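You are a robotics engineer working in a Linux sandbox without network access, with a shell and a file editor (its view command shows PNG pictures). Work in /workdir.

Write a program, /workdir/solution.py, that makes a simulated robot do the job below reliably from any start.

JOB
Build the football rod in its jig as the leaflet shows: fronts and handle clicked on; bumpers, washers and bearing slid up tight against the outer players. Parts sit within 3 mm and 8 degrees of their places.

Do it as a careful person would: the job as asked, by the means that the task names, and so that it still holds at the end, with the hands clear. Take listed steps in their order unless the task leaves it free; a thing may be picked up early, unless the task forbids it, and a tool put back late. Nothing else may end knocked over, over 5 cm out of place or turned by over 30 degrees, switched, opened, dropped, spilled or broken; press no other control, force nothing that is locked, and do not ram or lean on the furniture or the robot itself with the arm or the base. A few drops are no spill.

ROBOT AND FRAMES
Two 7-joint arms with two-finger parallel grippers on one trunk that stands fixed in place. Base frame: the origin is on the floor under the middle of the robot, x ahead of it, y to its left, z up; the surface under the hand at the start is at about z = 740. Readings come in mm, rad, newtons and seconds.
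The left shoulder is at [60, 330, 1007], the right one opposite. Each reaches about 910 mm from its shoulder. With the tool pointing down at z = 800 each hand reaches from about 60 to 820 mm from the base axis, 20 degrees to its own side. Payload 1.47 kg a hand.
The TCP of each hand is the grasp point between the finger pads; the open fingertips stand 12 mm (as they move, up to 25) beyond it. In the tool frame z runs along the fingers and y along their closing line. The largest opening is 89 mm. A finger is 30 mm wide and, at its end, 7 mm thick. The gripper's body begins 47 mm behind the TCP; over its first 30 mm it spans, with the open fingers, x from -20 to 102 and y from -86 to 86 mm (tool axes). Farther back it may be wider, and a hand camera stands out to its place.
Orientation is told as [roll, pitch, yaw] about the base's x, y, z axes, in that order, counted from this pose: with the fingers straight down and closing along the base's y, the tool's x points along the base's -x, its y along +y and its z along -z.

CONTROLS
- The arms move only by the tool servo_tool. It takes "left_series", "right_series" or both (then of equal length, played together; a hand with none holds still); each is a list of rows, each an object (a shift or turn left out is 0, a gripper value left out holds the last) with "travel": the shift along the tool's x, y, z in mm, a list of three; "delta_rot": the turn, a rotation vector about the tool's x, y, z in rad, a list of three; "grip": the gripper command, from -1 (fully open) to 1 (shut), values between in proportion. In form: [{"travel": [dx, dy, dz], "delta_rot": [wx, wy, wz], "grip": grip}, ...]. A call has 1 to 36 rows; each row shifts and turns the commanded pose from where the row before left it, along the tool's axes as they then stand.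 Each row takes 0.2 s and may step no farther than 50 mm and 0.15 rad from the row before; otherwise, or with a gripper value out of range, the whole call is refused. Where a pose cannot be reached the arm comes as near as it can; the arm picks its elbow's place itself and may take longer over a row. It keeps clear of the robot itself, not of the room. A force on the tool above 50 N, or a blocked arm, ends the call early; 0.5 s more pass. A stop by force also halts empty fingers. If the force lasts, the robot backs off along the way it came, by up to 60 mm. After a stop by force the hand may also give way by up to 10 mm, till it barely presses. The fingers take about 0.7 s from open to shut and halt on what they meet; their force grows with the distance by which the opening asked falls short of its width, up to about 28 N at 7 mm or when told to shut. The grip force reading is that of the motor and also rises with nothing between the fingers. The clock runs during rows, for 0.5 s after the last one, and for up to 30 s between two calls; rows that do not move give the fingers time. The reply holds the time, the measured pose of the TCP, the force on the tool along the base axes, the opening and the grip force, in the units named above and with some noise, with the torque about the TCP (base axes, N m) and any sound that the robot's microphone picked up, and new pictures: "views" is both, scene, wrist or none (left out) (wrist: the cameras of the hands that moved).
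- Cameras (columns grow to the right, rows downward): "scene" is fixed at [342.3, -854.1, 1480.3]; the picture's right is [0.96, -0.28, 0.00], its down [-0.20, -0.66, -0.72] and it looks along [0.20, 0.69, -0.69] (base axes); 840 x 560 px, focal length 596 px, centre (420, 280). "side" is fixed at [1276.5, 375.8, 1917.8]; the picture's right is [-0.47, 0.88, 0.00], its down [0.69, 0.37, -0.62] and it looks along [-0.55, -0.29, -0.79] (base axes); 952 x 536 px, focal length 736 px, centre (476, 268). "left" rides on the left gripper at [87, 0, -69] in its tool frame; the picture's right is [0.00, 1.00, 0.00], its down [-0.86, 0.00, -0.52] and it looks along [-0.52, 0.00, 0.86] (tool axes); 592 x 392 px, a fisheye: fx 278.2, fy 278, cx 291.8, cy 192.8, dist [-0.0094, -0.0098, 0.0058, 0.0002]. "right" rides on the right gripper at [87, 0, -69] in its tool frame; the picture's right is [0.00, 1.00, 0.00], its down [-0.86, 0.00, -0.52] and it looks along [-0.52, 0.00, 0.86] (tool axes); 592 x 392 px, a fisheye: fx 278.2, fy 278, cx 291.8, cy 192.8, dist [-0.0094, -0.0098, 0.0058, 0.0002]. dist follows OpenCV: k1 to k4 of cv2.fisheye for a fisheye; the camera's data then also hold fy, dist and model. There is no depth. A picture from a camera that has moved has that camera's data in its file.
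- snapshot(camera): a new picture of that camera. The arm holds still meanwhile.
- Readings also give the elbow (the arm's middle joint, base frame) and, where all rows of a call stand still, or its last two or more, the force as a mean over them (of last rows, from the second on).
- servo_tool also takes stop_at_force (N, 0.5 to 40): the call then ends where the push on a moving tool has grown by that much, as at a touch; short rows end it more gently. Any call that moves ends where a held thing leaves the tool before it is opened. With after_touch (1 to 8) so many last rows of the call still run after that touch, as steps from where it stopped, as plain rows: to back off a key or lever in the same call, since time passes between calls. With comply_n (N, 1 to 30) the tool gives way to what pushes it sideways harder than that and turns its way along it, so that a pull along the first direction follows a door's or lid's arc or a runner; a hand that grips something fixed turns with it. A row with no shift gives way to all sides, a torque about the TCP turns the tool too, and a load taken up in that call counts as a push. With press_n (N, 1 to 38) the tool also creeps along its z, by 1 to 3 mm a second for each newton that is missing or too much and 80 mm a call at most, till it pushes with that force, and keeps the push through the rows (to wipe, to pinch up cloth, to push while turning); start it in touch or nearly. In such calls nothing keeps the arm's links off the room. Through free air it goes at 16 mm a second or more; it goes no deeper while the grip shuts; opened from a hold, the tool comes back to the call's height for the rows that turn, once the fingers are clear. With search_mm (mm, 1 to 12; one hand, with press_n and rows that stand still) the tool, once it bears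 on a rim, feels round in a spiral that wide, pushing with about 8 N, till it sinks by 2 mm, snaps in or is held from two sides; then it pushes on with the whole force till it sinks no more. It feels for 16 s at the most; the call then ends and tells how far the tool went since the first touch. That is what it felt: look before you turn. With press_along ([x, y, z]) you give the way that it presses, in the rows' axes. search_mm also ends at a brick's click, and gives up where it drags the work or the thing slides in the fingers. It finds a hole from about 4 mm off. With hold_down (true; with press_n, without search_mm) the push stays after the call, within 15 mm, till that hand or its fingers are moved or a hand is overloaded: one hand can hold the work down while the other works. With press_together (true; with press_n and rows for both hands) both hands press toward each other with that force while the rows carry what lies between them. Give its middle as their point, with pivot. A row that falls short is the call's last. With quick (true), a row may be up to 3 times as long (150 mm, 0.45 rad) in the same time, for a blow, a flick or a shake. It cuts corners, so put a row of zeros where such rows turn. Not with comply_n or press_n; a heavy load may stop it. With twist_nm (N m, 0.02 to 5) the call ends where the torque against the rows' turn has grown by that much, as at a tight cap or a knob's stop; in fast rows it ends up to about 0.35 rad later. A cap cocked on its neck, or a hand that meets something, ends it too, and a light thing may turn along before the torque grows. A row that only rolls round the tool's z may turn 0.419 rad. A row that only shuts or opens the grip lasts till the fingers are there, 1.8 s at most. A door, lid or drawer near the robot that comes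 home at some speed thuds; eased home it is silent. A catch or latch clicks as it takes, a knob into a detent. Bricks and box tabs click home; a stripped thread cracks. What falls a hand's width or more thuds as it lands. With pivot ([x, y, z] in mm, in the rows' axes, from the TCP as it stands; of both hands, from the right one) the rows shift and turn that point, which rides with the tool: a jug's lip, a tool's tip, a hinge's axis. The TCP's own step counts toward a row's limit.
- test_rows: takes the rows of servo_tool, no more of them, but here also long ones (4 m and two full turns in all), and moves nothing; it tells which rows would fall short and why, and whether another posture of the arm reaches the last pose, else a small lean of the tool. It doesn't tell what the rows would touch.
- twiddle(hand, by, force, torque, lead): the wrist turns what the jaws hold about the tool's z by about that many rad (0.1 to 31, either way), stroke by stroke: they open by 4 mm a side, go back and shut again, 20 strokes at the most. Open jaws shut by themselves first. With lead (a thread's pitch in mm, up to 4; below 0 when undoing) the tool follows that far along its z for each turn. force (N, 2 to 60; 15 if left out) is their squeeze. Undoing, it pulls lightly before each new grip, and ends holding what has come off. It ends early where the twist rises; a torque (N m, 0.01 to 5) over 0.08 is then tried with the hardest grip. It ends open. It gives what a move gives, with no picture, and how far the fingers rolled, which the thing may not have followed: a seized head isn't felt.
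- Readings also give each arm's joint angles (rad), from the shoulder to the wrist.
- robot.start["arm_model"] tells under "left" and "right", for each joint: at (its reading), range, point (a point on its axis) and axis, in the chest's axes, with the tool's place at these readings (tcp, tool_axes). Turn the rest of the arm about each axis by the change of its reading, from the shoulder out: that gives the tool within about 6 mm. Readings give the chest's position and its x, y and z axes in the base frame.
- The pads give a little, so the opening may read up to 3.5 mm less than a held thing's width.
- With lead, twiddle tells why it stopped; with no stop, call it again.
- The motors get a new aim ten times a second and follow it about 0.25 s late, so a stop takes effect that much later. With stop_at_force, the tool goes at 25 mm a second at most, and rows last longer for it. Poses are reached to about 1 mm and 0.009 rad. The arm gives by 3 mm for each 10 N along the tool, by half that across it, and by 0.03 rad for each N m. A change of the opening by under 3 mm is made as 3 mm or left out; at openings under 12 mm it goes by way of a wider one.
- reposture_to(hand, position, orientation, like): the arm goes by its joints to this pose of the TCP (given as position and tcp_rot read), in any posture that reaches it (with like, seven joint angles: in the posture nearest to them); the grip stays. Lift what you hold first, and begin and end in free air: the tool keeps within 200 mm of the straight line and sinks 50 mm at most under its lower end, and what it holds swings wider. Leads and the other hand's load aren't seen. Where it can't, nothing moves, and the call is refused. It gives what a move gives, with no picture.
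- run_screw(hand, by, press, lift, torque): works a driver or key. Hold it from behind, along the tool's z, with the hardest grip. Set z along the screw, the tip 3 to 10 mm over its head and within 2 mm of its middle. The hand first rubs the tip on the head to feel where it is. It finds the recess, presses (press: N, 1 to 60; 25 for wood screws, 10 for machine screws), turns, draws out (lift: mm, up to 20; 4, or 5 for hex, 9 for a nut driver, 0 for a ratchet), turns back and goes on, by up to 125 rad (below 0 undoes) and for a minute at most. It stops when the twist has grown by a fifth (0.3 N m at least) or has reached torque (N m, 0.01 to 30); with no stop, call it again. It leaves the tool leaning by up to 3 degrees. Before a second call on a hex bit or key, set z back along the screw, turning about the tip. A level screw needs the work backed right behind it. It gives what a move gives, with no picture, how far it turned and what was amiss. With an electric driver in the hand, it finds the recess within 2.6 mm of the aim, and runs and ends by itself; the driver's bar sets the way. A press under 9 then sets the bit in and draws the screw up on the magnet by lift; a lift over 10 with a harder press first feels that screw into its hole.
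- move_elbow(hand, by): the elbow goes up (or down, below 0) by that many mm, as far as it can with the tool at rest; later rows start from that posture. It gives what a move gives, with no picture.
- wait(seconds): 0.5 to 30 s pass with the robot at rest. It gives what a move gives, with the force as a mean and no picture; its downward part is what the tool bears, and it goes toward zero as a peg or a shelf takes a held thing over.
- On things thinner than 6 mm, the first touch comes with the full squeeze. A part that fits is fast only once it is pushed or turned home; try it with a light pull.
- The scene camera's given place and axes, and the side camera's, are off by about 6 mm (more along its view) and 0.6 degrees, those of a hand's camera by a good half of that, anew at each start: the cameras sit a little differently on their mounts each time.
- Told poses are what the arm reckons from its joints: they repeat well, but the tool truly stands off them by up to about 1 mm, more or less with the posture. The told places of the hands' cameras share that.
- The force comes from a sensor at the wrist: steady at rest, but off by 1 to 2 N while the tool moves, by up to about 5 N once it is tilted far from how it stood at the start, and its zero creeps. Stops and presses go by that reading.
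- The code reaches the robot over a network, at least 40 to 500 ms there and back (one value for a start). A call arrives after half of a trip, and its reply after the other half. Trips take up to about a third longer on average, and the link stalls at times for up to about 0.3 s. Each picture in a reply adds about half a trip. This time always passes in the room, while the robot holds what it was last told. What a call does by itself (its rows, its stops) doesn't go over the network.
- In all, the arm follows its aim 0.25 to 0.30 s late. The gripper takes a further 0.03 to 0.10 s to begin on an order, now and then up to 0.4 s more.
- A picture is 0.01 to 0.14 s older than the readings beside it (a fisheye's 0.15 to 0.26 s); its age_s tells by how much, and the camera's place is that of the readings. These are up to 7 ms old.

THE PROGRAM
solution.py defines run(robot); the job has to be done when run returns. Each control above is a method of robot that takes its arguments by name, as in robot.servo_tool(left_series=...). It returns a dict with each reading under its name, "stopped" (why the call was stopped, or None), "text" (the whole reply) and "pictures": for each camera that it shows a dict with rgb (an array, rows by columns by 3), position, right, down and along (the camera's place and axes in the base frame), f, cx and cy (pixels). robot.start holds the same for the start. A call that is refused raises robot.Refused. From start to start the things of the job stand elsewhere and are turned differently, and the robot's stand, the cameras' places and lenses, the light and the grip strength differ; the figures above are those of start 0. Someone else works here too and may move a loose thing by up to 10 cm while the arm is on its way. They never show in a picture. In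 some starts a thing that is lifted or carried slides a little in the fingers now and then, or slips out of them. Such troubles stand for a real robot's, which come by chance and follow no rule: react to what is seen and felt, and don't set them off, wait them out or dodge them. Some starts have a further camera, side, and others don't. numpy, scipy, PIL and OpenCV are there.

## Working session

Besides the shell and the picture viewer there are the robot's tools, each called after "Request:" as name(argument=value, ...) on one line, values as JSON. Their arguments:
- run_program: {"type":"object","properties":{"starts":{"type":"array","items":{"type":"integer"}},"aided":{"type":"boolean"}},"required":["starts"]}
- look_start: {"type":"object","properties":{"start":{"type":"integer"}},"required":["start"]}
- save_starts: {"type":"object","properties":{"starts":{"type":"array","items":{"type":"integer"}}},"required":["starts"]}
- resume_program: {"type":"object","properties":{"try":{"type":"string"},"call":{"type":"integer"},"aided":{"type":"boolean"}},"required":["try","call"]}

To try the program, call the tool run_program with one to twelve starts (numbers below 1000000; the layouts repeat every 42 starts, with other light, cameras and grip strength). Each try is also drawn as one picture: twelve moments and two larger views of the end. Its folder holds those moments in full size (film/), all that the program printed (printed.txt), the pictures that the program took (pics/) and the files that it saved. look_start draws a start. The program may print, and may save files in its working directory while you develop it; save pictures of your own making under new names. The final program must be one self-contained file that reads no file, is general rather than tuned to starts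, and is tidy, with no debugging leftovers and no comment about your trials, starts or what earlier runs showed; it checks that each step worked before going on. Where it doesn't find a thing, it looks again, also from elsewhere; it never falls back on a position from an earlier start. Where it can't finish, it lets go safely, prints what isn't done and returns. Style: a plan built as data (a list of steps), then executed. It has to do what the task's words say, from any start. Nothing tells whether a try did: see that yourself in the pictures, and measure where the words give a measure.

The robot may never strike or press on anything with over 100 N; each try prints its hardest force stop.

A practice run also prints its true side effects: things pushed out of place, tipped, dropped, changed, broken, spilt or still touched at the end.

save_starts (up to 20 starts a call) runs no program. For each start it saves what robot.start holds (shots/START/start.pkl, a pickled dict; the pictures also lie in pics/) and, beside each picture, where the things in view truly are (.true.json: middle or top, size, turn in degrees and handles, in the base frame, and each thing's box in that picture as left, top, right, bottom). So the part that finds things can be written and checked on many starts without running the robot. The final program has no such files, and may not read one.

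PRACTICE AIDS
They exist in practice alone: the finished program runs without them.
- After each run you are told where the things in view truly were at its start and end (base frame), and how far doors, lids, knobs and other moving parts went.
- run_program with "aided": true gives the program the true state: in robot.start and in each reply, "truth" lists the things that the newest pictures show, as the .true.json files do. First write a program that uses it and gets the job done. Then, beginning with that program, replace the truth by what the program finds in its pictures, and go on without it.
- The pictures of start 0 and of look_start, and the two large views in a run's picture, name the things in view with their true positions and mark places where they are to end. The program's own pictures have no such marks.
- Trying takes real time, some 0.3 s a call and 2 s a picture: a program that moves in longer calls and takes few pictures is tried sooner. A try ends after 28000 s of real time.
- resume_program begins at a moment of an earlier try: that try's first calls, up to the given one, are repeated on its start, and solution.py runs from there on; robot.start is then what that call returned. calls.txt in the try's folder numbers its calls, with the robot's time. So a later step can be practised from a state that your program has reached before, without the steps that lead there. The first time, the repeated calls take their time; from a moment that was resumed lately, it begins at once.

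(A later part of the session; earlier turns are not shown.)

```bash
cd /workdir && cat src/60_steps.py src/70_plan.py
```

```text
# ---------------------------------------------------------------- pushing

class Push:
    """Drives a hand along a straight line against resistance, though the arm bends aside under load."""

    def __init__(self, hand, way, line=None):
        self.hand, self.way, self.zero = hand, way, hand.force
        self.line = hand.tool if line is None else line
        self.stopped = None

    @property
    def gone(self):
        return (self.hand.tool[:3, 3] - self.line[:3, 3]) @ self.way

    @property
    def force(self):
        return (self.zero - self.hand.force) @ self.way

    def step(self, by, **options):
        hand = self.hand
        aside = 0.6 * (self.line[:3, 3] - hand.tool[:3, 3]) + 0.2 * (hand.force - self.zero)
        aim = pose(turn=0.6 * turn_of(self.line @ inverse(hand.tool))) @ hand.aim
        aim[:3, 3] = hand.aim[:3, 3] + aside + (by - aside @ self.way) * self.way
        self.stopped = hand.move(aim, step=max(2.0, abs(by) / 7), **options)

    def advance(self, length, most):
        """Goes on till it has gone that far, pushes with that force, or something snaps in or slips."""
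        by, self.hand.rig.snapped = 3.0, False
        for _ in range(60):
            before, left = self.gone, length - self.gone
            if left < 0.5 or self.force > most or self.hand.rig.snapped or "left the tool" in (self.stopped or ""):
                return
            by = min(by, left + 0.5, 1 + (most - self.force) / 4 if by <= 3 else by)
            self.step(by, **({"stop_at_force": 6} if by > 4 else {}))
            by = float(np.clip(2.5 * (self.gone - before), 3, 45))

    def ease_off(self):
        for _ in range(8):
            if self.force > 1.5:
                self.step(-min(0.4 * self.force + 0.5, 8))


# ---------------------------------------------------------------- the players

NUDGES = [(0, 0), (0, 0), (1.2, 0), (-1.2, 0), (0, 1.2), (0, -1.2), (2.2, 0), (-2.2, 0)]


def lay_half(bench, kind, goal, above, seated):
    """Lays a half on the goal from that far above it; it is to go down to within seated. Returns the hand and the half."""
    hand = fetch(bench, bench.loose(kind), goal, bench.rig.hands)
    thing = hand.load
    for _ in range(2):
        carry(bench, hand, shifted(goal, 17 * Z))
        seen = bench.drift(look_at_load(bench, hand)) @ goal
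        lose_check(bench, hand, lower(hand, seen, above, 3, 10))
        for radius in (1.2, 2.2, 3.2):
            if thing.pose[2, 3] - seen[2, 3] > seated:
                lose_check(bench, hand, wriggle(hand, radius))
        if thing.pose[2, 3] - seen[2, 3] <= seated:
            let_go(hand, 35)
            check_half(bench, hand, thing, goal)
            return hand, thing
    raise Trouble(f"the {kind.name} does not go down into its place")


def check_half(bench, hand, thing, goal):
    view = hand.look()
    goal_here = bench.drift(view) @ goal
    fit = bench.fit(thing, [view], goal_here, (2, 2, 1.5, 0.03, 0.03, 0.03))
    ends = [(-55, 0, 7), (55, 0, 7), (GROOVE, TORSO, 7)]
    off = np.abs(apply(fit.pose, ends) - apply(goal_here, ends)).max(0)
    if fit.agreement < 0.5 or np.any(off > (2.2, 2.2, 4)):
        search(bench, thing, goal[:3, 3])
        raise Trouble(f"the {thing.kind.name} does not lie in its place")
    thing.pose = goal


def seat_back(bench, nest):
    _, back = lay_half(bench, BACK, bench.jig.pose @ pose((0, nest, BED)), 12, 3.5)
    back.loose = False


def click_front(bench, nest):
    goal = bench.jig.pose @ pose((0, nest, BED + HALF))
    hand, front = lay_half(bench, FRONT, goal, 8, 2.4)
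    yaw, lean = yaw_and_lean(hand.tool)
    tops = [pad_pose(apply(goal, (10, 0, HALF + 1)), yaw, share * lean, 0) for share in (0, 0.5, 1)]
    top = next((T for T in tops if hand.reaches(T)), tops[-1])
    hand.move(shifted(top, 20 * Z), width=0)
    hand.settle(shifted(top, 7 * Z), 0.8)
    push = Push(hand, -Z)
    push.step(11, stop_at_force=4)
    push.advance(14, 45)
    clicked = bench.rig.snapped
    push.ease_off()
    hand.move(shifted(hand.aim, 35 * Z), width=50)
    check_half(bench, hand, front, goal)
    if not clicked:
        raise Trouble("the front did not click")
    front.loose = False


# ---------------------------------------------------------------- the rod

def rod_holds(bench, goal):
    """For both hands, tool poses in the rod's frame, each with a hole in front of its camera."""
    rod, room = bench.rod, bench.room(bench.rod)
    for lean in (0.3, 0.4, 0.2, 0.5, 0.1, 0, 0.6):
        holds = {hand: tool_pose((0, hole + 60 * hand.side, 0), hand.side * np.pi / 2, -lean * Y) @ pose((0, 0, -15))
                 for hand, hole in zip(bench.rig.hands, HOLES[1:])}
        if all(hand.reaches(T @ hold) and clearance(T @ hold @ gripper_boxes(28), room, 3) > 0.5
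               for hand, hold in holds.items() for T in (rod.pose, goal)):
            return holds
    raise Trouble("the hands cannot take hold of the rod")


def sight_rod(bench, hand, T, sigma):
    """Looks at the rod, expected at T, before a hand. Returns the view, the middle of its hole and that hole's roll."""
    view, y = hand.look(), HOLES[1 if hand.side > 0 else 2]
    frame = hand.tool
    frame[:3, 3] = apply(T, (0, y, 0))
    fit = bench.fit(bench.rod, [view], T, sigma, (12, 8, 5, 3, 2) if sigma[1] > 1 else (6, 3, 2), frame)
    score, shift, roll = find_hole(view, fit.pose, y)
    if fit.agreement < 0.35 or score < 0.38:
        raise Trouble("a hole of the rod is not where it should be")
    return view, apply(fit.pose, (0, y + shift, 0)), roll


def take_rod(bench, goal):
    rig, rod = bench.rig, bench.rod
    holds = rod_holds(bench, goal)
    for hand, hold in holds.items():
        go(bench, hand, backed(rod.pose @ hold, 40), 36)
    try:
        left, right = (sight_rod(bench, hand, rod.pose, (0, 4, 0.5, 0, 0.002, 0.01))[1] for hand in rig.hands)
    except Trouble:
        find_rack_and_rod(bench)
        raise
    along = unit(left - right)
    across = unit(np.cross(along, Z))
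    rod.pose = pose((left + right) / 2 - along * np.mean(HOLES[1:]))
    rod.pose[:3, :3] = np.c_[across, along, np.cross(across, along)]
    rig.settle({hand: backed(rod.pose @ hold, 24) for hand, hold in holds.items()}, 0.8)
    if rig.move({hand: [backed(hand.aim, -24)] for hand in holds}, 8, stop_at_force=5):
        rig.move({hand: [backed(hand.aim, HOVER)] for hand in holds})
        raise Trouble("the fingers met something beside the rod")
    rig.grip(rig.hands, 0)
    for hand in rig.hands:
        hand.load, hand.held = rod, inverse(hand.tool) @ rod.pose
    move_rod(bench, [])


def move_rod(bench, poses, step=18, **options):
    """Moves the rod through the poses with both hands, and raises if one of them has lost it."""
    rig = bench.rig
    stopped = rig.move({hand: [T @ inverse(hand.held) for T in poses] for hand in rig.hands}, step, **options)
    if "left the tool" in (stopped or "") or any(not 11 < hand.width < 19 for hand in rig.hands):
        raise Trouble("the rod is not in both hands")
    return stopped


def lay_rod(bench):
    rig, rod, goal = bench.rig, bench.rod, bench.jig.pose @ ROD_IN_JIG
    take_rod(bench, goal)
    move_rod(bench, [at_height(rod.pose, goal[2, 3] + 30), shifted(goal, 30 * Z)])
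    for nudge in NUDGES:
        move_rod(bench, [shifted(goal, 16 * Z)])
        sights = [sight_rod(bench, hand, hand.tool @ hand.held, (0, 0.3, 1.5, 0, 0.005, 0.005)) for hand in rig.hands]
        roll = np.mean([sight[2] for sight in sights])
        misses = np.array([apply(bench.drift(view) @ goal, (0, y, 0)) - hole for (view, hole, _), y in zip(sights, HOLES[1:])])
        misses[:, 1] = misses[:, 1].mean()
        for hand, miss in zip(rig.hands, misses):
            hand.held = inverse(shifted(hand.tool, miss)) @ goal @ pose(turn=roll * (abs(roll) > 0.06) * Y)
        targets = {hand: goal @ pose((*nudge, 0)) @ inverse(hand.held) for hand in rig.hands}
        rig.settle({hand: shifted(T, 13 * Z) for hand, T in targets.items()}, 0.5)
        rig.move({hand: [shifted(hand.aim, -15 * Z)] for hand in rig.hands}, 2.5, stop_at_force=5)
        move_rod(bench, [])
        if all(hand.tool[2, 3] - T[2, 3] < 3 for hand, T in targets.items()):
            break
    else:
        raise Trouble("the rod does not go down over the pins")
    for hand in rig.hands:
        hand.load = None
    rig.grip(rig.hands, 30)
    rig.move({hand: [backed(hand.aim, 40)] for hand in rig.hands}, 20)
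    rod.pose, rod.loose = goal, False
    for hand, y in zip(rig.hands, HOLES[1:]):
        view, hole, _ = sight_rod(bench, hand, goal, (0, 1, 2, 0, 0.005, 0.005))
        if np.any(np.abs(apply(bench.drift(view) @ goal, (0, y, 0)) - hole) > (3, 3, 5)):
            raise Trouble("the rod does not lie over the pins")


# ---------------------------------------------------------------- the fittings

PROBES = [(0, 0), (0, 0), (0, 1.8), (0, -1.8), (1.8, 0), (-1.8, 0), (0, 3.4), (0, -3.4)]


def on_rod(rod, side, out):
    """The pose of a fitting that far out along one end of the rod, its leading end toward the players."""
    return rod @ pose((0, side * out, 0), (0, 0, np.pi * (side > 0)))


def out_of(rod, side, T):
    return side * apply(inverse(rod), T[:3, 3])[1]


def seat_of(kind, side):
    """How far out from the rod's middle a fitting belongs."""
    if kind is HANDLE:
        return ROD_END - 6.5
    stack = (BUMPER, WASHER, BEARING)
    inner = sum(2 * other.half_length for other in stack[:stack.index(kind)])
    return side * HOLES[0 if side > 0 else 2] + TORSO + inner + kind.half_length


def start_on_rod(bench, hand):
    """Gets the load over the rod's end. Returns the push that does it and how far out that began."""
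    thing, side, rod = hand.load, hand.side, bench.rod
    entry = ROD_END + thing.kind.half_length
    for x, z in PROBES:
        carry(bench, hand, on_rod(rod.pose, side, entry + 22))
        view = look_at_load(bench, hand)
        fit = bench.fit(rod, [view], rod.pose, (2, 2, 0.5, 0, 0, 0.003), (10, 6, 3, 2), on_rod(rod.pose, side, ROD_END))
        seen = fit.pose if fit.agreement > 0.45 else rod.pose
        start = on_rod(seen, side, entry + 4) @ pose((x, 0, z)) @ inverse(hand.held)
        hand.settle(start)
        push = Push(hand, -side * rod.pose[:3, 1], start)
        push.step(13, stop_at_force=4)
        lose_check(bench, hand, push.stopped)
        if push.gone > 8:
            return push, entry + 4
        hand.move(shifted(hand.aim, -(push.gone + 8) * push.way), step=8)
    raise Trouble(f"the {thing.kind.name} does not go over the rod's end")


def slide_home(push, kind, length):
    """Slides a fitting that far and then up tight, or till it snaps in."""
    push.advance(length - 4, 40)
    if not push.hand.rig.snapped and push.gone > length - 6:
        push.advance(length + 4, 45 if kind is HANDLE else push.force + 5)


def thread(bench, kind, side):
    """Puts a fitting on one end of the rod and slides it as far as the hand can go. Returns it and whether it snapped."""
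    hand, rod = bench.hand(side), bench.rod
    fetch(bench, bench.loose(kind), on_rod(rod.pose, side, ROD_END + kind.half_length + 22), [hand])
    thing = hand.load
    push, out = start_on_rod(bench, hand)
    length, room = out - seat_of(kind, side), bench.room(thing, rod)
    opened, palm = gripper_boxes(round(hand.width + 9)), gripper_boxes(round(hand.width))[6:]
    free = next((d - 5 for d in np.arange(14, length, 2) if clearance(shifted(push.line, d * push.way) @ opened, room, 1) < 0
                 or clearance(shifted(push.line, d * push.way) @ palm, bench.boxes(among=[rod]), 3) < 2), None)
    if free is None:
        slide_home(push, kind, length)
    else:
        push.advance(free, 40)
    snapped = bench.rig.snapped
    push.ease_off()
    thing.pose = on_rod(rod.pose, side, out - push.gone)
    let_go(hand)
    return thing, snapped


def shove(bench, thing, side):
    """Pushes a fitting along the rod to its place from behind, with the fingers astride the rod. True if it snapped."""
    hand, rod, kind = bench.hand(side), bench.rod, thing.kind
    out, width = out_of(rod.pose, side, thing.pose), 12.5 if kind is HANDLE else 21
    start = on_rod(rod.pose, side, out + kind.half_length + 19) @ pad_pose((0, 0, -7), -np.pi / 2, (0, 0, 0), width)
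    travel(bench, hand, backed(start, HOVER), width)
    hand.settle(backed(start, 20))
    if hand.move(backed(hand.aim, -20), step=6, stop_at_force=2.5):
        hand.move(backed(hand.aim, HOVER))
        raise Trouble("the fingers did not get astride the rod")
    push = Push(hand, -side * rod.pose[:3, 1], start)
    slide_home(push, kind, out + 4 - seat_of(kind, side))
    snapped = bench.rig.snapped
    push.ease_off()
    thing.pose = on_rod(rod.pose, side, min(out, out + 4 - push.gone))
    hand.move(shifted(hand.aim, -3 * push.way), shifted(hand.aim, HOVER * Z - 3 * push.way), step=20)
    return snapped


def gap_of(bench, thing, side):
    """Looks from above at a fitting on the rod and returns how far it is from its place."""
    rod, kind = bench.rod, thing.kind
    view = look_at(bench, thing.pose[:3, 3], 150, hands=[bench.hand(side)])
    seen = bench.drift(view) @ rod.pose
    out, seat = out_of(rod.pose, side, thing.pose), seat_of(kind, side)
    for starts in ((out, out + 3), np.arange(seat, ROD_END + kind.half_length, 4)):
        fit = max((bench.fit(thing, [view], on_rod(seen, side, start), (1, 2, 0.5, 0.02, 0, 0.02), (6, 3, 2)) for start in starts),
                  key=lambda fit: fit.agreement * (fit.count > 20))
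        if fit.agreement > 0.6:
            thing.pose = on_rod(rod.pose, side, out_of(seen, side, fit.pose))
            return out_of(seen, side, fit.pose) - seat
    thing.loose = True
    search(bench, thing, thing.pose[:3, 3])
    raise Trouble(f"the {kind.name} is not on the rod")


def threaded(bench, kind, side):
    """The fitting of that kind that is on that end of the rod, or None."""
    return next((thing for thing in bench.fittings
                 if thing.kind is kind and not thing.loose and out_of(bench.rod.pose, side, thing.pose) > 0), None)


def fit_ring(bench, kind, side):
    thing = threaded(bench, kind, side) or thread(bench, kind, side)[0]
    thing.loose = False
    for _ in range(3):
        if gap_of(bench, thing, side) < 1.5:
            return
        shove(bench, thing, side)
    raise Trouble(f"the {kind.name} does not go up tight")


def click_handle(bench):
    handle, snapped = threaded(bench, HANDLE, -1), False
    if not handle:
        handle, snapped = thread(bench, HANDLE, -1)
        handle.loose = False
    gap_of(bench, handle, -1)
    if not snapped and not shove(bench, handle, -1):
        raise Trouble("the handle did not click")


# ---------------------------------------------------------------- the plan

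LEFT, RIGHT = 1, -1
ATTEMPTS = 10
Step = namedtuple("Step", "name action arguments")
PLAN = [
    Step("find the jig", find_jig, ()),
    Step("learn the left camera", calibrate, (LEFT,)),
    Step("learn the right camera", calibrate, (RIGHT,)),
    Step("find the rack and the rod", find_rack_and_rod, ()),
    Step("find the backs", find_players, (BACK, RIGHT)),
    Step("find the fronts", find_players, (FRONT, LEFT)),
    Step("lay the left back in its nest", seat_back, (NESTS[0],)),
    Step("lay the middle back in its nest", seat_back, (NESTS[1],)),
    Step("lay the right back in its nest", seat_back, (NESTS[2],)),
    Step("lay the rod over the pins", lay_rod, ()),
    Step("click the right front on", click_front, (NESTS[2],)),
    Step("click the middle front on", click_front, (NESTS[1],)),
    Step("click the left front on", click_front, (NESTS[0],)),
    Step("slide the left bumper on", fit_ring, (BUMPER, LEFT)),
    Step("slide the right bumper on", fit_ring, (BUMPER, RIGHT)),
    Step("slide the left washer on", fit_ring, (WASHER, LEFT)),
    Step("slide the right washer on", fit_ring, (WASHER, RIGHT)),
    Step("slide the bearing on", fit_ring, (BEARING, RIGHT)),
    Step("click the handle on", click_handle, ()),
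    Step("see that the right side is still tight", fit_ring, (BEARING, RIGHT)),
    Step("see that the left side is still tight", fit_ring, (WASHER, LEFT)),
]


def empty_hands(bench):
    """Sets what a hand holds down on the free table, or else lowers it where it is till it touches, and lets go."""
    rig = bench.rig
    holding = [hand for hand in rig.hands if hand.load]
    if len(holding) == 1:
        hand = holding[0]
        for spot in free_spots(bench, hand.load, resting_attitudes(hand.load)):
            T = spot @ inverse(hand.held)
            if hand.reaches(T) and clearance(T @ gripper_boxes(round(hand.width + 9)), bench.room(hand.load), 1) > -1:
                with suppress(Trouble):
                    set_down(bench, hand, spot)
                break
    holding = [hand for hand in rig.hands if hand.load]
    if holding:
        rig.move({hand: [shifted(hand.aim, -120 * Z)] for hand in holding}, 5, stop_at_force=4)
        rig.grip(holding, max(hand.width for hand in holding) + 12)
        rig.move({hand: [backed(hand.aim, HOVER)] for hand in holding}, 20)
    for hand in holding:
        hand.load = None


def perform(bench, step):
    """Does a step, trying again from what is then seen if it goes wrong. False if it stays undone."""
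    for _ in range(ATTEMPTS):
        try:
            step.action(bench, *step.arguments)
            return True
        except Trouble as trouble:
            print(f"{step.name}: {trouble}")
            empty_hands(bench)
    return False


def run(robot):
    bench = Bench(robot)
    undone = list(PLAN)
    while undone and perform(bench, undone[0]):
        undone.pop(0)
    for hand in bench.rig.hands:
        with suppress(Trouble):
            park(bench, hand)
    print("Not done: " + "; ".join(step.name for step in undone) if undone else "The football rod is built.")
```

```bash
cd /workdir && cat mkdev.py lg.sh rv.py ed.py && ls && ls dev* 2>/dev/null; nproc
```

```text
"""mkdev.py [stop=N] [resume=run:step] [extra=file]: builds a logging solution.py"""
import sys,glob,pickle
s=''.join(open(f).read() for f in sorted(glob.glob('/workdir/src/[0-9]*.py')))+open('/workdir/devlog.py').read()
for a in sys.argv[1:]:
    k,v=a.split('=')
    if k=='stop': s+=f'_STOP={v}\n'
    if k=='extra': s+=open(v).read()
    if k=='resume':
        r,i=v.split(':');d=glob.glob('/workdir/runs/'+r.replace('.','_start') if '.' in r else f'/workdir/runs/{r}_*')[0];st=pickle.load(open(glob.glob(d+'/**/dev.pkl',recursive=True)[0],'rb'))['states'][int(i)]
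        s+=f'_RESUME=({i},{st!r})\n';print('resume',d,'call',st[0])
open('/workdir/solution.py','w').write(s);compile(s,'s','exec')
#!/bin/bash
# lg.sh run[.start] fromRegex toRegex [q|j]: part of the log; q leaves the moves out, j shows joints
case $1 in *.*) d=/workdir/runs/${1/./_start};; *) d=$(ls -d /workdir/runs/${1}* | head -1);; esac
f=$(find $d -name dev.log)
if [ "$4" = q ]; then sed -n "/$2/,/$3/p" $f | grep -v -e "^    #[^'\"]*$" -e "^  look #" -e "in drift" -e "FORCE'\]$" | sed -e 's/ j=\[[^]]*\]//' | cut -c1-${W:-200}
elif [ "$4" = j ]; then sed -n "/$2/,/$3/p" $f | grep -e "^    #" -e "^[^ ]" | sed -e 's/lean=\[ *-\?0\.0\?1\? *-\?0\.0\?1\? *\] //' -e 's/ w=.* j=/ j=/' | cut -c1-${W:-200}
else sed -n "/$2/,/$3/p" $f | sed -e 's/lean=\[ *-\?0\.0\?1\? *-\?0\.0\?1\? *\] //' -e 's/ j=\[[^]]*\]//' | cut -c1-${W:-200}; fi
"""views of a run by call number"""
from dv2 import *
from sb import crop
class _R: pass
class Run:
    def __init__(s,r):
        s.d=glob.glob(f'/workdir/runs/{r}_*' if '.' not in r else '/workdir/runs/'+r.replace('.','_start'))[0];s.p=pickle.load(open(glob.glob(s.d+'/**/dev.pkl',recursive=True)[0],'rb'))
        fs=sorted((f for f in glob.glob(s.d+'/pics/*.png') if not f.split('/')[-1].startswith('000')),key=lambda f:int(f.split('/')[-1].split('_')[0]))
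        s.v={v[0]:(f,v) for f,v in zip(fs[-len(s.p['views']):],s.p['views'])}
    def view(s,n):
        f,(n,name,w,tool,mount,bal,things,held)=s.v[n];v=View(load(f),bal,mount,tool@finger_boxes(w));v.tool=tool;v.held=held;v.file=f;return v
    def bench(s,n):
        r=_R();r.start=pickle.load(open('/workdir/shots/0/start.pkl','rb'));b=Bench(r)
        for t,(k,p) in zip([*b.parts,b.jig,b.rack,b.rest,b.leaflet],s.v[n][1][6]): t.pose=p
        return b
    def show(s,ns,cols=3,sc=1,gain=1.3): tile([cv2.putText(img(s.view(n),sc,gain),str(n),(5,16),0,.6,(255,255,0),1) for n in ns],cols)
if __name__=='__main__':
    import sys;Run(sys.argv[1]).show([int(a) for a in sys.argv[4:]],int(sys.argv[2]),float(sys.argv[3]))
def sub(p,*pairs):
    import glob
    p=glob.glob(f'/workdir/src/{p}_*')[0] if p.isdigit() else p
    s=open(p).read()
    for a,b in zip(pairs[::2],pairs[1::2]):
        if isinstance(a,tuple):
            assert s.count(a[0])==1,(p,a,s.count(a[0]))
            i=s.index(a[0]);j=s.index(a[1],i+1) if a[1] else len(s);s=s[:i]+b+s[j:]
        else:
            assert s.count(a)==1,(p,a,s.count(a));s=s.replace(a,b)
    open(p,'w').write(s)
ba.py
devlog.py
dv.py
dv2.py
e1.py
e2.py
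ed.py
fake.py
kin.py
lg.sh
lib0.py
m1.py
m10.py
m11.py
m12.py
m13.py
m14.py
m15.py
m16.py
m17.py
m18.py
m19.py
m2.py
m20.py
m21.py
m22.py
m23.py
m24.py
m25.py
m26.py
m27.py
m3.py
m4.py
m5.py
m6.py
m7.py
m8.py
m9.py
mk.sh
mkdev.py
mont.py
pics
runs
rv.py
sb.py
shots
solution.py
src
start0
t1.py
t2.py
t3.py
t4.py
t5.py
t6.py
t7.py
tc.py
tmp
devlog.py
2
```

View /workdir/start0/pics/000_scene.png

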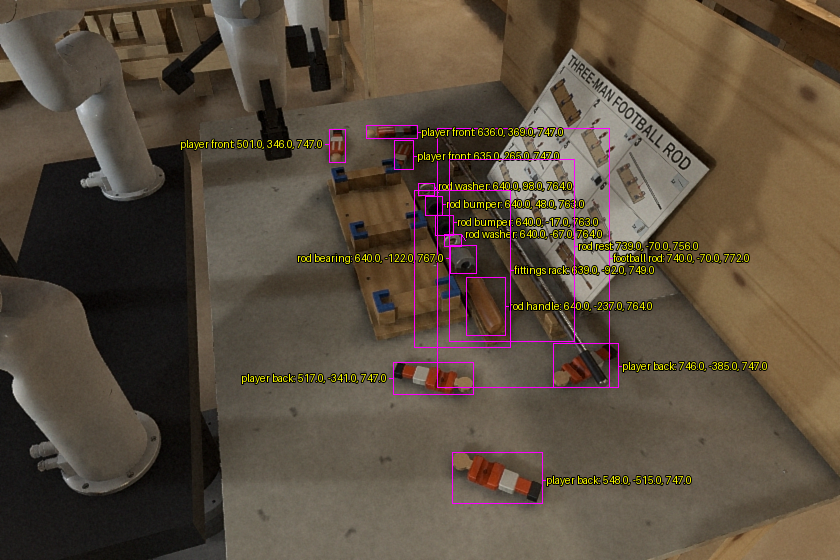

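```bash
cd /workdir && cat devlog.py m27.py dv2.py; ls runs; cat fake.py | head -80
```

```text
# ---- development logging
import sys as _sys, pickle as _pickle, traceback as _tb
_N=[0];_B=[None];_P=[0]
_print=print;_LOG=[]
def print(*a):
    s=' '.join(str(x) for x in a)
    with open('dev.log','a') as f: f.write(s+'\n')
    if not s.startswith((' ','STEP')): _print(f'#{_N[0]}',s[:900 if s.startswith('Trace') else 110])
class _Count:
    def __init__(s,r): s.r=r;s.start=r.start;s.Refused=r.Refused
    def __getattr__(s,k):
        f=getattr(s.r,k)
        def g(**a):
            _N[0]+=1;r=f(**a);_P[0]+=len(r.get('pictures') or {});return r
        return g
_send=Rig.send
def _logsend(self,series,**o):
    r=_send(self,series,**o);R=self.reading
    snd=[l.split(';')[0].replace('the force on the tool changed by as much as was asked','FORCE')[:110] for l in R['text'].split('\n') if l.split(':')[0] not in ('time_s','chest position','chest axes') and (l.startswith(('left hand','right hand')) or not l.startswith(('left','right','truth')))]
    for h in series:
        y,l=yaw_and_lean(h.tool)
        print(f"    #{_N[0]} {R['time_s']:.0f}s {h.name[0]} n={len(series[h])} {'saf' if o else ''} p={R[h.name+'_position']} yaw={y:.2f} lean={l[:2].round(2)} w={h.width} g={h.grip_force} F={R[h.name+'_wrist_force']} j={np.round(R[h.name+'_joint angles'],1).tolist()}".replace(', ',' '),snd or '')
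        _JOINTS.append((_N[0],h.name,h.tool,R[h.name+'_joint angles'],R[h.name+'_elbow']))
    return r
Rig.send=_logsend
_look=Hand.look
def _loglook(self):
    v=_look(self);_A.clear();print(f"  look #{_N[0]} {self.name} by {_sys._getframe(1).f_code.co_name}/{_sys._getframe(2).f_code.co_name} w={self.width}")
    _VIEWS.append((_N[0],self.name,self.width,self.tool,self.mount,self.balance,[(t.kind.name,t.pose) for t in _things()],self.held if self.load else None));return v
_VIEWS=[];_JOINTS=[]
Hand.look=_loglook
def _things(): b=_B[0];return [*b.parts,b.jig,b.rack,b.rest,b.leaflet]
def _truth(thing,T):
    ts=[t for t in _B[0].rig.reading.get('truth',[]) if t['name'].endswith(thing.kind.name)]
    if not ts: return ''
    c=apply(T,(0,0,7 if thing.kind in (BACK,FRONT) else 0));t=min(ts,key=lambda t:np.linalg.norm(c-t['centre']))
    return f"truth {t['centre']} yaw {t['yaw']} tilt {t['tilt']} err {(c-t['centre']).round(1)}"
_fit=Bench.fit;_A=[]
def _logfit(self,thing,views,T,sigma,*a,**k):
    f=_fit(self,thing,views,T,sigma,*a,**k);who=_sys._getframe(1);who=who.f_back if who.f_code.co_name[0]=='<' else who
    _A.append(f.agreement)
    many=who.f_code.co_name in('calibrate','examine','look_at_load','gap_of')
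    if not many: print(f"  fit {thing.kind.name} in {who.f_code.co_name} a={f.agreement:.2f}/{f.count} d={f.x[:3].round(1)} {np.degrees(f.x[3:]).round(1)} at {f.pose[:3,3].round(1)}",_truth(thing,f.pose))
    return f
Bench.fit=_logfit
def _wrap(name,show):
    f=globals()[name]
    def g(*a,**k):
        t=time.process_time();r=f(*a,**k);t=time.process_time()-t
        if r is not None or name!='plan_grasp': print(f"  {name}: {show(r,*a)}"+f" ({t:.0f}s)"*(t>1))
        return r
    globals()[name]=g
_wrap('lower',lambda r,h,g,*a:f"high {h.load.pose[2,3]-g[2,3]:.1f}")
_wrap('find_hole',lambda r,*a:np.round(r,2))
_wrap('gap_of',lambda r,b,t,s:f"{r:.1f} best {max(_A[1:]):.2f} n={len(_A)-1} {_truth(t,t.pose)}")
_wrap('plan_grasp',lambda r,*a:r and f"{r.hand.name} {r.thing.kind.name} {r.thing.pose[:2,3].round()} cost {r.cost:.2f} tool {r.grasp.tool[:3,3].round()} {yaw_and_lean(r.grasp.tool)[1].round(2)} yaw {yaw_and_lean(r.grasp.tool)[0]:.1f} open {r.opening}")
for _n in ('relay','rake'): _wrap(_n,lambda r,*a:r)
def _show(t): return f"{t.kind.name} at {t.pose[:3,3].round(1)} x{t.pose[:3,0].round(2)} y{t.pose[:3,1].round(2)} {_truth(t,t.pose)}"
_wrap('examine',lambda r,b,t,*a:r and _show(t))
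_wrap('look_at_load',lambda r,b,h:f"best {max(_A):.2f} first {_A[0]:.2f} n={len(_A)} in tool {h.held[:3,3].round(1)} {_show(h.load)}")
_srun=Scan.run
def _logscan(self,*a):
    t=time.process_time();r=_srun(self,*a)
    if _sys._getframe(1).f_code.co_name!='examine': print(f"  scan in {_sys._getframe(1).f_code.co_name}",[(round(float(s),2),*T[:2,3].round().tolist()) for s,T in r[:5]],f"{time.process_time()-t:.1f}s")
    return r
Scan.run=_logscan
_STATES={}
def _state(b):
    return dict(things=[(None if t.pose is None else t.pose.tolist(),t.loose) for t in _things()],hands=[(h.mount.tolist(),h.balance.tolist(),h.aim.tolist(),float(h.yaw)) for h in b.rig.hands])
def _dump():
    _pickle.dump(dict(states=_STATES,views=_VIEWS,joints=_JOINTS),open('dev.pkl','wb'))
_perform=perform
def perform(bench,step):
    _B[0]=bench;i=next(i for i,s in enumerate(_PLAN) if s is step)
    print(f"STEP {i} {step.name} after call {_N[0]} t={bench.rig.reading['time_s']:.0f} cpu={time.process_time():.0f}");_STATES[i]=(_N[0],_state(bench));_dump()
    if i>=_STOP: return False
    r=_perform(bench,step)
    if step.action is calibrate:
        h=bench.hand(*step.arguments);print('  mount',h.mount[:3,3].round(2),turn_of(h.mount).round(4),'jig',bench.jig.pose[:3,3].round(2),round(yaw_of(bench.jig.pose),4))
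    return r
_PLAN=list(PLAN);_STOP=99;_RESUME=None
_Bench=Bench
def Bench(robot):
    if _RESUME:
        robot.start['arm_model']={'left':{'point':[[60,330,0]]},'right':{'point':[[60,-330,0]]}}
        robot.start['pictures']={k:{'rgb':np.full((8,8,3),99)} for k in('left','right')}
    b=_B[0]=_Bench(robot)
    if _RESUME:
        i,(_N[0],st)=_RESUME;del PLAN[:i]
        for t,(p,l) in zip(_things(),st['things']): t.pose,t.loose=None if p is None else np.array(p),l
        for h,(m,ba,a,y) in zip(b.rig.hands,st['hands']): h.mount,h.balance,h.aim,h.yaw=np.array(m),np.array(ba,np.float32),np.array(a),y
    return b
_run=run
def run(robot):
    np.set_printoptions(suppress=True)
    try: _run(_Count(robot))
    except Exception: print(_tb.format_exc())
    _dump()
from rv import *
import re
np.set_printoptions(suppress=True,precision=2)
def loads(r,kind):
    R=Run(r);L=open(R.d+'/dev.log').read().split('\n')
    for i,l in enumerate(L):
        if l.startswith('  look_at_load') and f' {kind} at' in l:
            n=int(re.search(r'#(\d+)',L[i-1]).group(1));t=re.search(r'truth \[([^\]]*)\] yaw (\S+) tilt (\S+)',l)
            yield R,n,t and np.array([float(x) for x in t.group(1).split(',')]),t and t.group(3)
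if __name__=='__main__':
  for r in ('016.3','016.5','016.7','013.1','012.0'):
    try: items=list(loads(r,'bumper'))
    except Exception as e: continue
    for R,n,tr,tilt in items:
        v=R.view(n);w=R.v[n][1][2];b=R.bench(n);th=min(b.loose(BUMPER),key=lambda t:distance(t.pose,v.tool));E=v.tool@v.held;pads=backed(v.tool,-18);s=f'{r} {n} w={w} tilt {tilt}'
        for sx,sz,col in ((1,1,None),(w/30,1,None),(w/30-.015,1,None),(w/30-.015,1.02,None),(w/30-.015,1,'hole')):
            K=round_kind("bumper", spool(12.5, 8, 14.9, 13.7, 1.4), "black", 8.7, col)
            sol=composite([(K,np.diag([sx,1,sz,1.]))])
            f=max((fit_pose([v],sol,pads@pose((x,0,z),t*Y)@inverse(pads)@E,(4,.3,4,.01,.12,.02),(12,8,5,3,2),b.boxes(th),pads) for x,z,t in product((-4,0,4),(-3,0,3),(-.15,0,.15))),key=lambda f:f.agreement)
            s+=f' |{f.agreement:.2f} {(f.pose[:3,3]-tr)[1:].round(1)} {np.degrees(f.pose[2,1]):.0f}'
        print(s)
from dv import load,save,truth,glob,json,pickle
import glob as _g
for f in sorted(_g.glob('/workdir/src/[0-9]*.py')): exec(compile(open(f).read(),f,'exec'))
def draw(view,fit,s=2,gain=1.4):
    im=cv2.resize(np.clip(view.rgb*gain,0,255).astype(np.uint8),None,fx=s,fy=s,interpolation=cv2.INTER_CUBIC);k=0
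    for v,pts,pix,acr,w in fit.matches:
        m=fit.miss[k:k+len(w)];k+=len(w)
        if v is view:
            for p,ww,mm in zip(pix+acr*m[:,None],w,m):
                cv2.circle(im,tuple(int(q) for q in (p+.5)*s),1 if s>2 else 0,(0,255,0) if ww>.3 and abs(mm)<1 else (255,0,255),-1)
    return im
ML,MR=np.load('/workdir/tmp/M0l.npy'),np.load('/workdir/tmp/M0r.npy')
def V0(run,n):
    f=glob.glob(f'/workdir/runs/{run}_start0/pics/{n:03d}_*.png')[0];p=load(f);return View(p,white_balance(load(f"/workdir/shots/0/pics/000_{f.split("_")[-1]}")),ML if 'left' in f else MR if 'right' in f else np.eye(4))
def grid(v,cx,cy,z,hx,hy,s=6,step=10,gain=1.8):
    A,B=np.meshgrid(np.arange(hx,-hx,-1/s),np.arange(hy,-hy,-1/s),indexing='ij')
    im=np.clip(v.sample(v.pixels(np.stack([cx+A,cy+B,np.full_like(A,z)],-1)))*gain,0,255).astype(np.uint8)
    for a in np.arange(-hx//step*step+step,hx,step): im[int((hx-a)*s),::4]=(255,0,0) if a==0 else (255,255,0)
    for b in np.arange(-hy//step*step+step,hy,step): im[::4,int((hy-b)*s)]=(255,0,0) if b==0 else (255,255,0)
    return im
def tile(ims,cols,f='/workdir/tmp/a.png'):
    h=max(i.shape[0] for i in ims)+3;w=max(i.shape[1] for i in ims)+3
    ims=[cv2.copyMakeBorder(np.ascontiguousarray(i),0,h-i.shape[0],0,w-i.shape[1],0) for i in ims]
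    while len(ims)%cols: ims.append(np.zeros_like(ims[0]))
    save(f,np.vstack([np.hstack(ims[i:i+cols]) for i in range(0,len(ims),cols)]))
CAM=pose((87,0,-69));CAM[:3,:3]=np.array([[0,1,0],[-.8556,0,-.5177],[-.5177,0,.8556]]).T
def VW(run,n,w):
    v=V0(run,n);v.tool=v.told@inverse(CAM);v.blockers=list(v.tool@finger_boxes(w));return v
def wire(im,v,boxes,s,col=(0,255,255)):
    for B in boxes:
        c=apply(B,corners((-1,1),(-1,1),(-1,1)))
        for i in range(8):
            for k in (1,2,4):
                if not i&k:
                    p=v.pixels(np.linspace(c[i],c[i|k],10));cv2.polylines(im,[((p+.5)*s).astype(np.int32)],False,col,1)
    return im
def img(v,s=2,gain=1.4): return cv2.resize(np.clip(v.rgb*gain,0,255).astype(np.uint8),None,fx=s,fy=s,interpolation=cv2.INTER_CUBIC)
002_start1
003_start0
004_start0
005_start0
006_start0
007_start1
008_start0
009_start0
010_start0
011_start0
012_start0
013_start1
014_start1
015_start3
015_start4
015_start5
016_start3
016_start4
016_start5
016_start7
017_start4
018_start4
"""kinematic stand-in robot for posture studies"""
import m22,kin,sys
from m22 import *
from kin import Arm
class Refused(Exception): pass
class Fake:
    Refused=Refused
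    def __init__(s,start):
        s.start=start;s.arm={n:Arm(n) for n in('left','right')};s.q={n:np.array(start[n+'_joint angles']) for n in s.arm};s.w={n:88. for n in s.arm}
        s.aim={n:s.arm[n].fk(s.q[n])[0] for n in s.arm};s.log=[];s.calls={'servo':0,'elbow':0,'rep':0}
    def reply(s,text=''):
        r={'stopped':None,'text':text}
        for n in s.arm:
            T=s.aim[n];r[n+'_position']=T[:3,3].tolist();r[n+'_tcp_rot']=Rotation.from_matrix((T@TOOL_DOWN)[:3,:3]).as_euler('xyz').tolist();r[n+'_joint angles']=s.q[n].tolist();r[n+'_width']=s.w[n]
        return r
    def servo_tool(s,**k):
        s.calls['servo']+=1
        for n in s.arm:
            for row in k.get(n+'_series',[]):
                if 'grip' in row: s.w[n]=(1-row['grip'])*44.4
                s.aim[n]=s.aim[n]@pose(row.get('travel',(0,0,0)),row.get('delta_rot',(0,0,0)));s.q[n]=s.arm[n].ik(s.q[n],s.aim[n]);s.log.append((n,s.q[n].copy()))
        return s.reply()
    def null(s,n,grad,steps):
        a=s.arm[n]
        for _ in range(steps):
            T,J,P=a.fk(s.q[n]);v=np.linalg.svd(J*np.r_[[1e-3]*3,[1]*3][:,None])[2][-1];g=grad(s.q[n],v)
            if abs(g)<1: break
            s.q[n]=a.ik(s.q[n]+np.sign(g)*min(.06,abs(g)*.002)*v,s.aim[n])
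    def move_elbow(s,hand,by):
        s.calls['elbow']+=1;a=s.arm[hand];s.null(hand,lambda q,v:(a.fk(q+1e-3*v)[2][3,2]-a.fk(q)[2][3,2])*1e3,60);return s.reply()
    def reposture_to(s,hand,position,orientation,like):
        s.calls['rep']+=1;a=s.arm[hand];G=pose(position,Rotation.from_euler('xyz',orientation).as_rotvec())@TOOL_DOWN;q=np.array(like);T0=a.fk(q)[0];d=turn_of(G@inverse(T0))
        for t in np.linspace(.1,1,10):
            H=pose(turn=d*t)@T0;H[:3,3]=T0[:3,3]+(G[:3,3]-T0[:3,3])*t;q=a.ik(q,H)
        s.q[hand]=q;s.aim[hand]=G;s.null(hand,lambda q,v:100*(like-q)@v,30);return s.reply()
def play(i,rng=None):
    b=bench_of(i);f=Fake(b.rig.robot.start);b.rig.robot=f;b.rig.reading.update(f.reply())
    for h in b.rig.hands: h.aim=h.tool
    out=[]
    def note(tag):
        if f.log:
            Q=np.array([q for n,q in f.log]);r=f.arm['left'].rng;m=np.minimum(Q-r[:,0],r[:,1]-Q).min(0);f.log.clear()
            out.append((tag,np.abs(Q[:,2]).max(),m))
    def do(kind,goal,hands,end):
        ps=[p for p in (plan_grasp(b,th,goal,hands) for th in b.loose(kind)) if p]
        if not ps: th=b.loose(kind)[0];th.loose=False;th.pose=end;return
        p=min(ps,key=lambda p:p.cost);h=p.hand
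        travel(b,h,backed(p.stance@p.grasp.tool,HOVER),p.opening);h.move(p.stance@p.grasp.tool);h.grip(p.grasp.width);note('go')
        h.load,h.held=p.thing,inverse(p.grasp.tool);carry(b,h,goal);h.move(end@p.grasp.tool);let_go(h);note(kind.name[:3]+h.name[0])
        p.thing.loose=False;p.thing.pose=end
    for y in NESTS: g=b.jig.pose@pose((0,y,BED));do(BACK,shifted(g,17*Z),b.rig.hands,g)
    G=b.jig.pose@ROD_IN_JIG;holds=rod_holds(b,G)
    for h,T in holds.items(): go(b,h,backed(b.rod.pose@T,40),36)
    for R in (b.rod.pose,shifted(b.rod.pose,60*Z),shifted(G,30*Z),G): b.rig.move({h:[R@T] for h,T in holds.items()})
    b.rig.move({h:[backed(h.aim,40)] for h in holds});note('rod');b.rod.pose=G
    for y in NESTS[::-1]: g=b.jig.pose@pose((0,y,56));do(FRONT,shifted(g,17*Z),b.rig.hands,g)
    for k,sd in ((BUMPER,1),(BUMPER,-1),(WASHER,1),(WASHER,-1),(BEARING,-1),(HANDLE,-1)): do(k,on_rod(G,sd,370+k.half_length+12),[b.hand(sd)],on_rod(G,sd,seat_of(k,sd)))
    print(i,' '.join(f"{t}:{w:.1f}"+''.join(f"!j{j+1}={x:.2f}" for j,x in enumerate(m) if x<.12) for t,w,m in out if w>.9 or m.min()<.12),f.calls,flush=True)
if __name__=='__main__':
    for i in map(int,sys.argv[1:]):
        try: play(i)
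        except Trouble as t: print(i,t)
```

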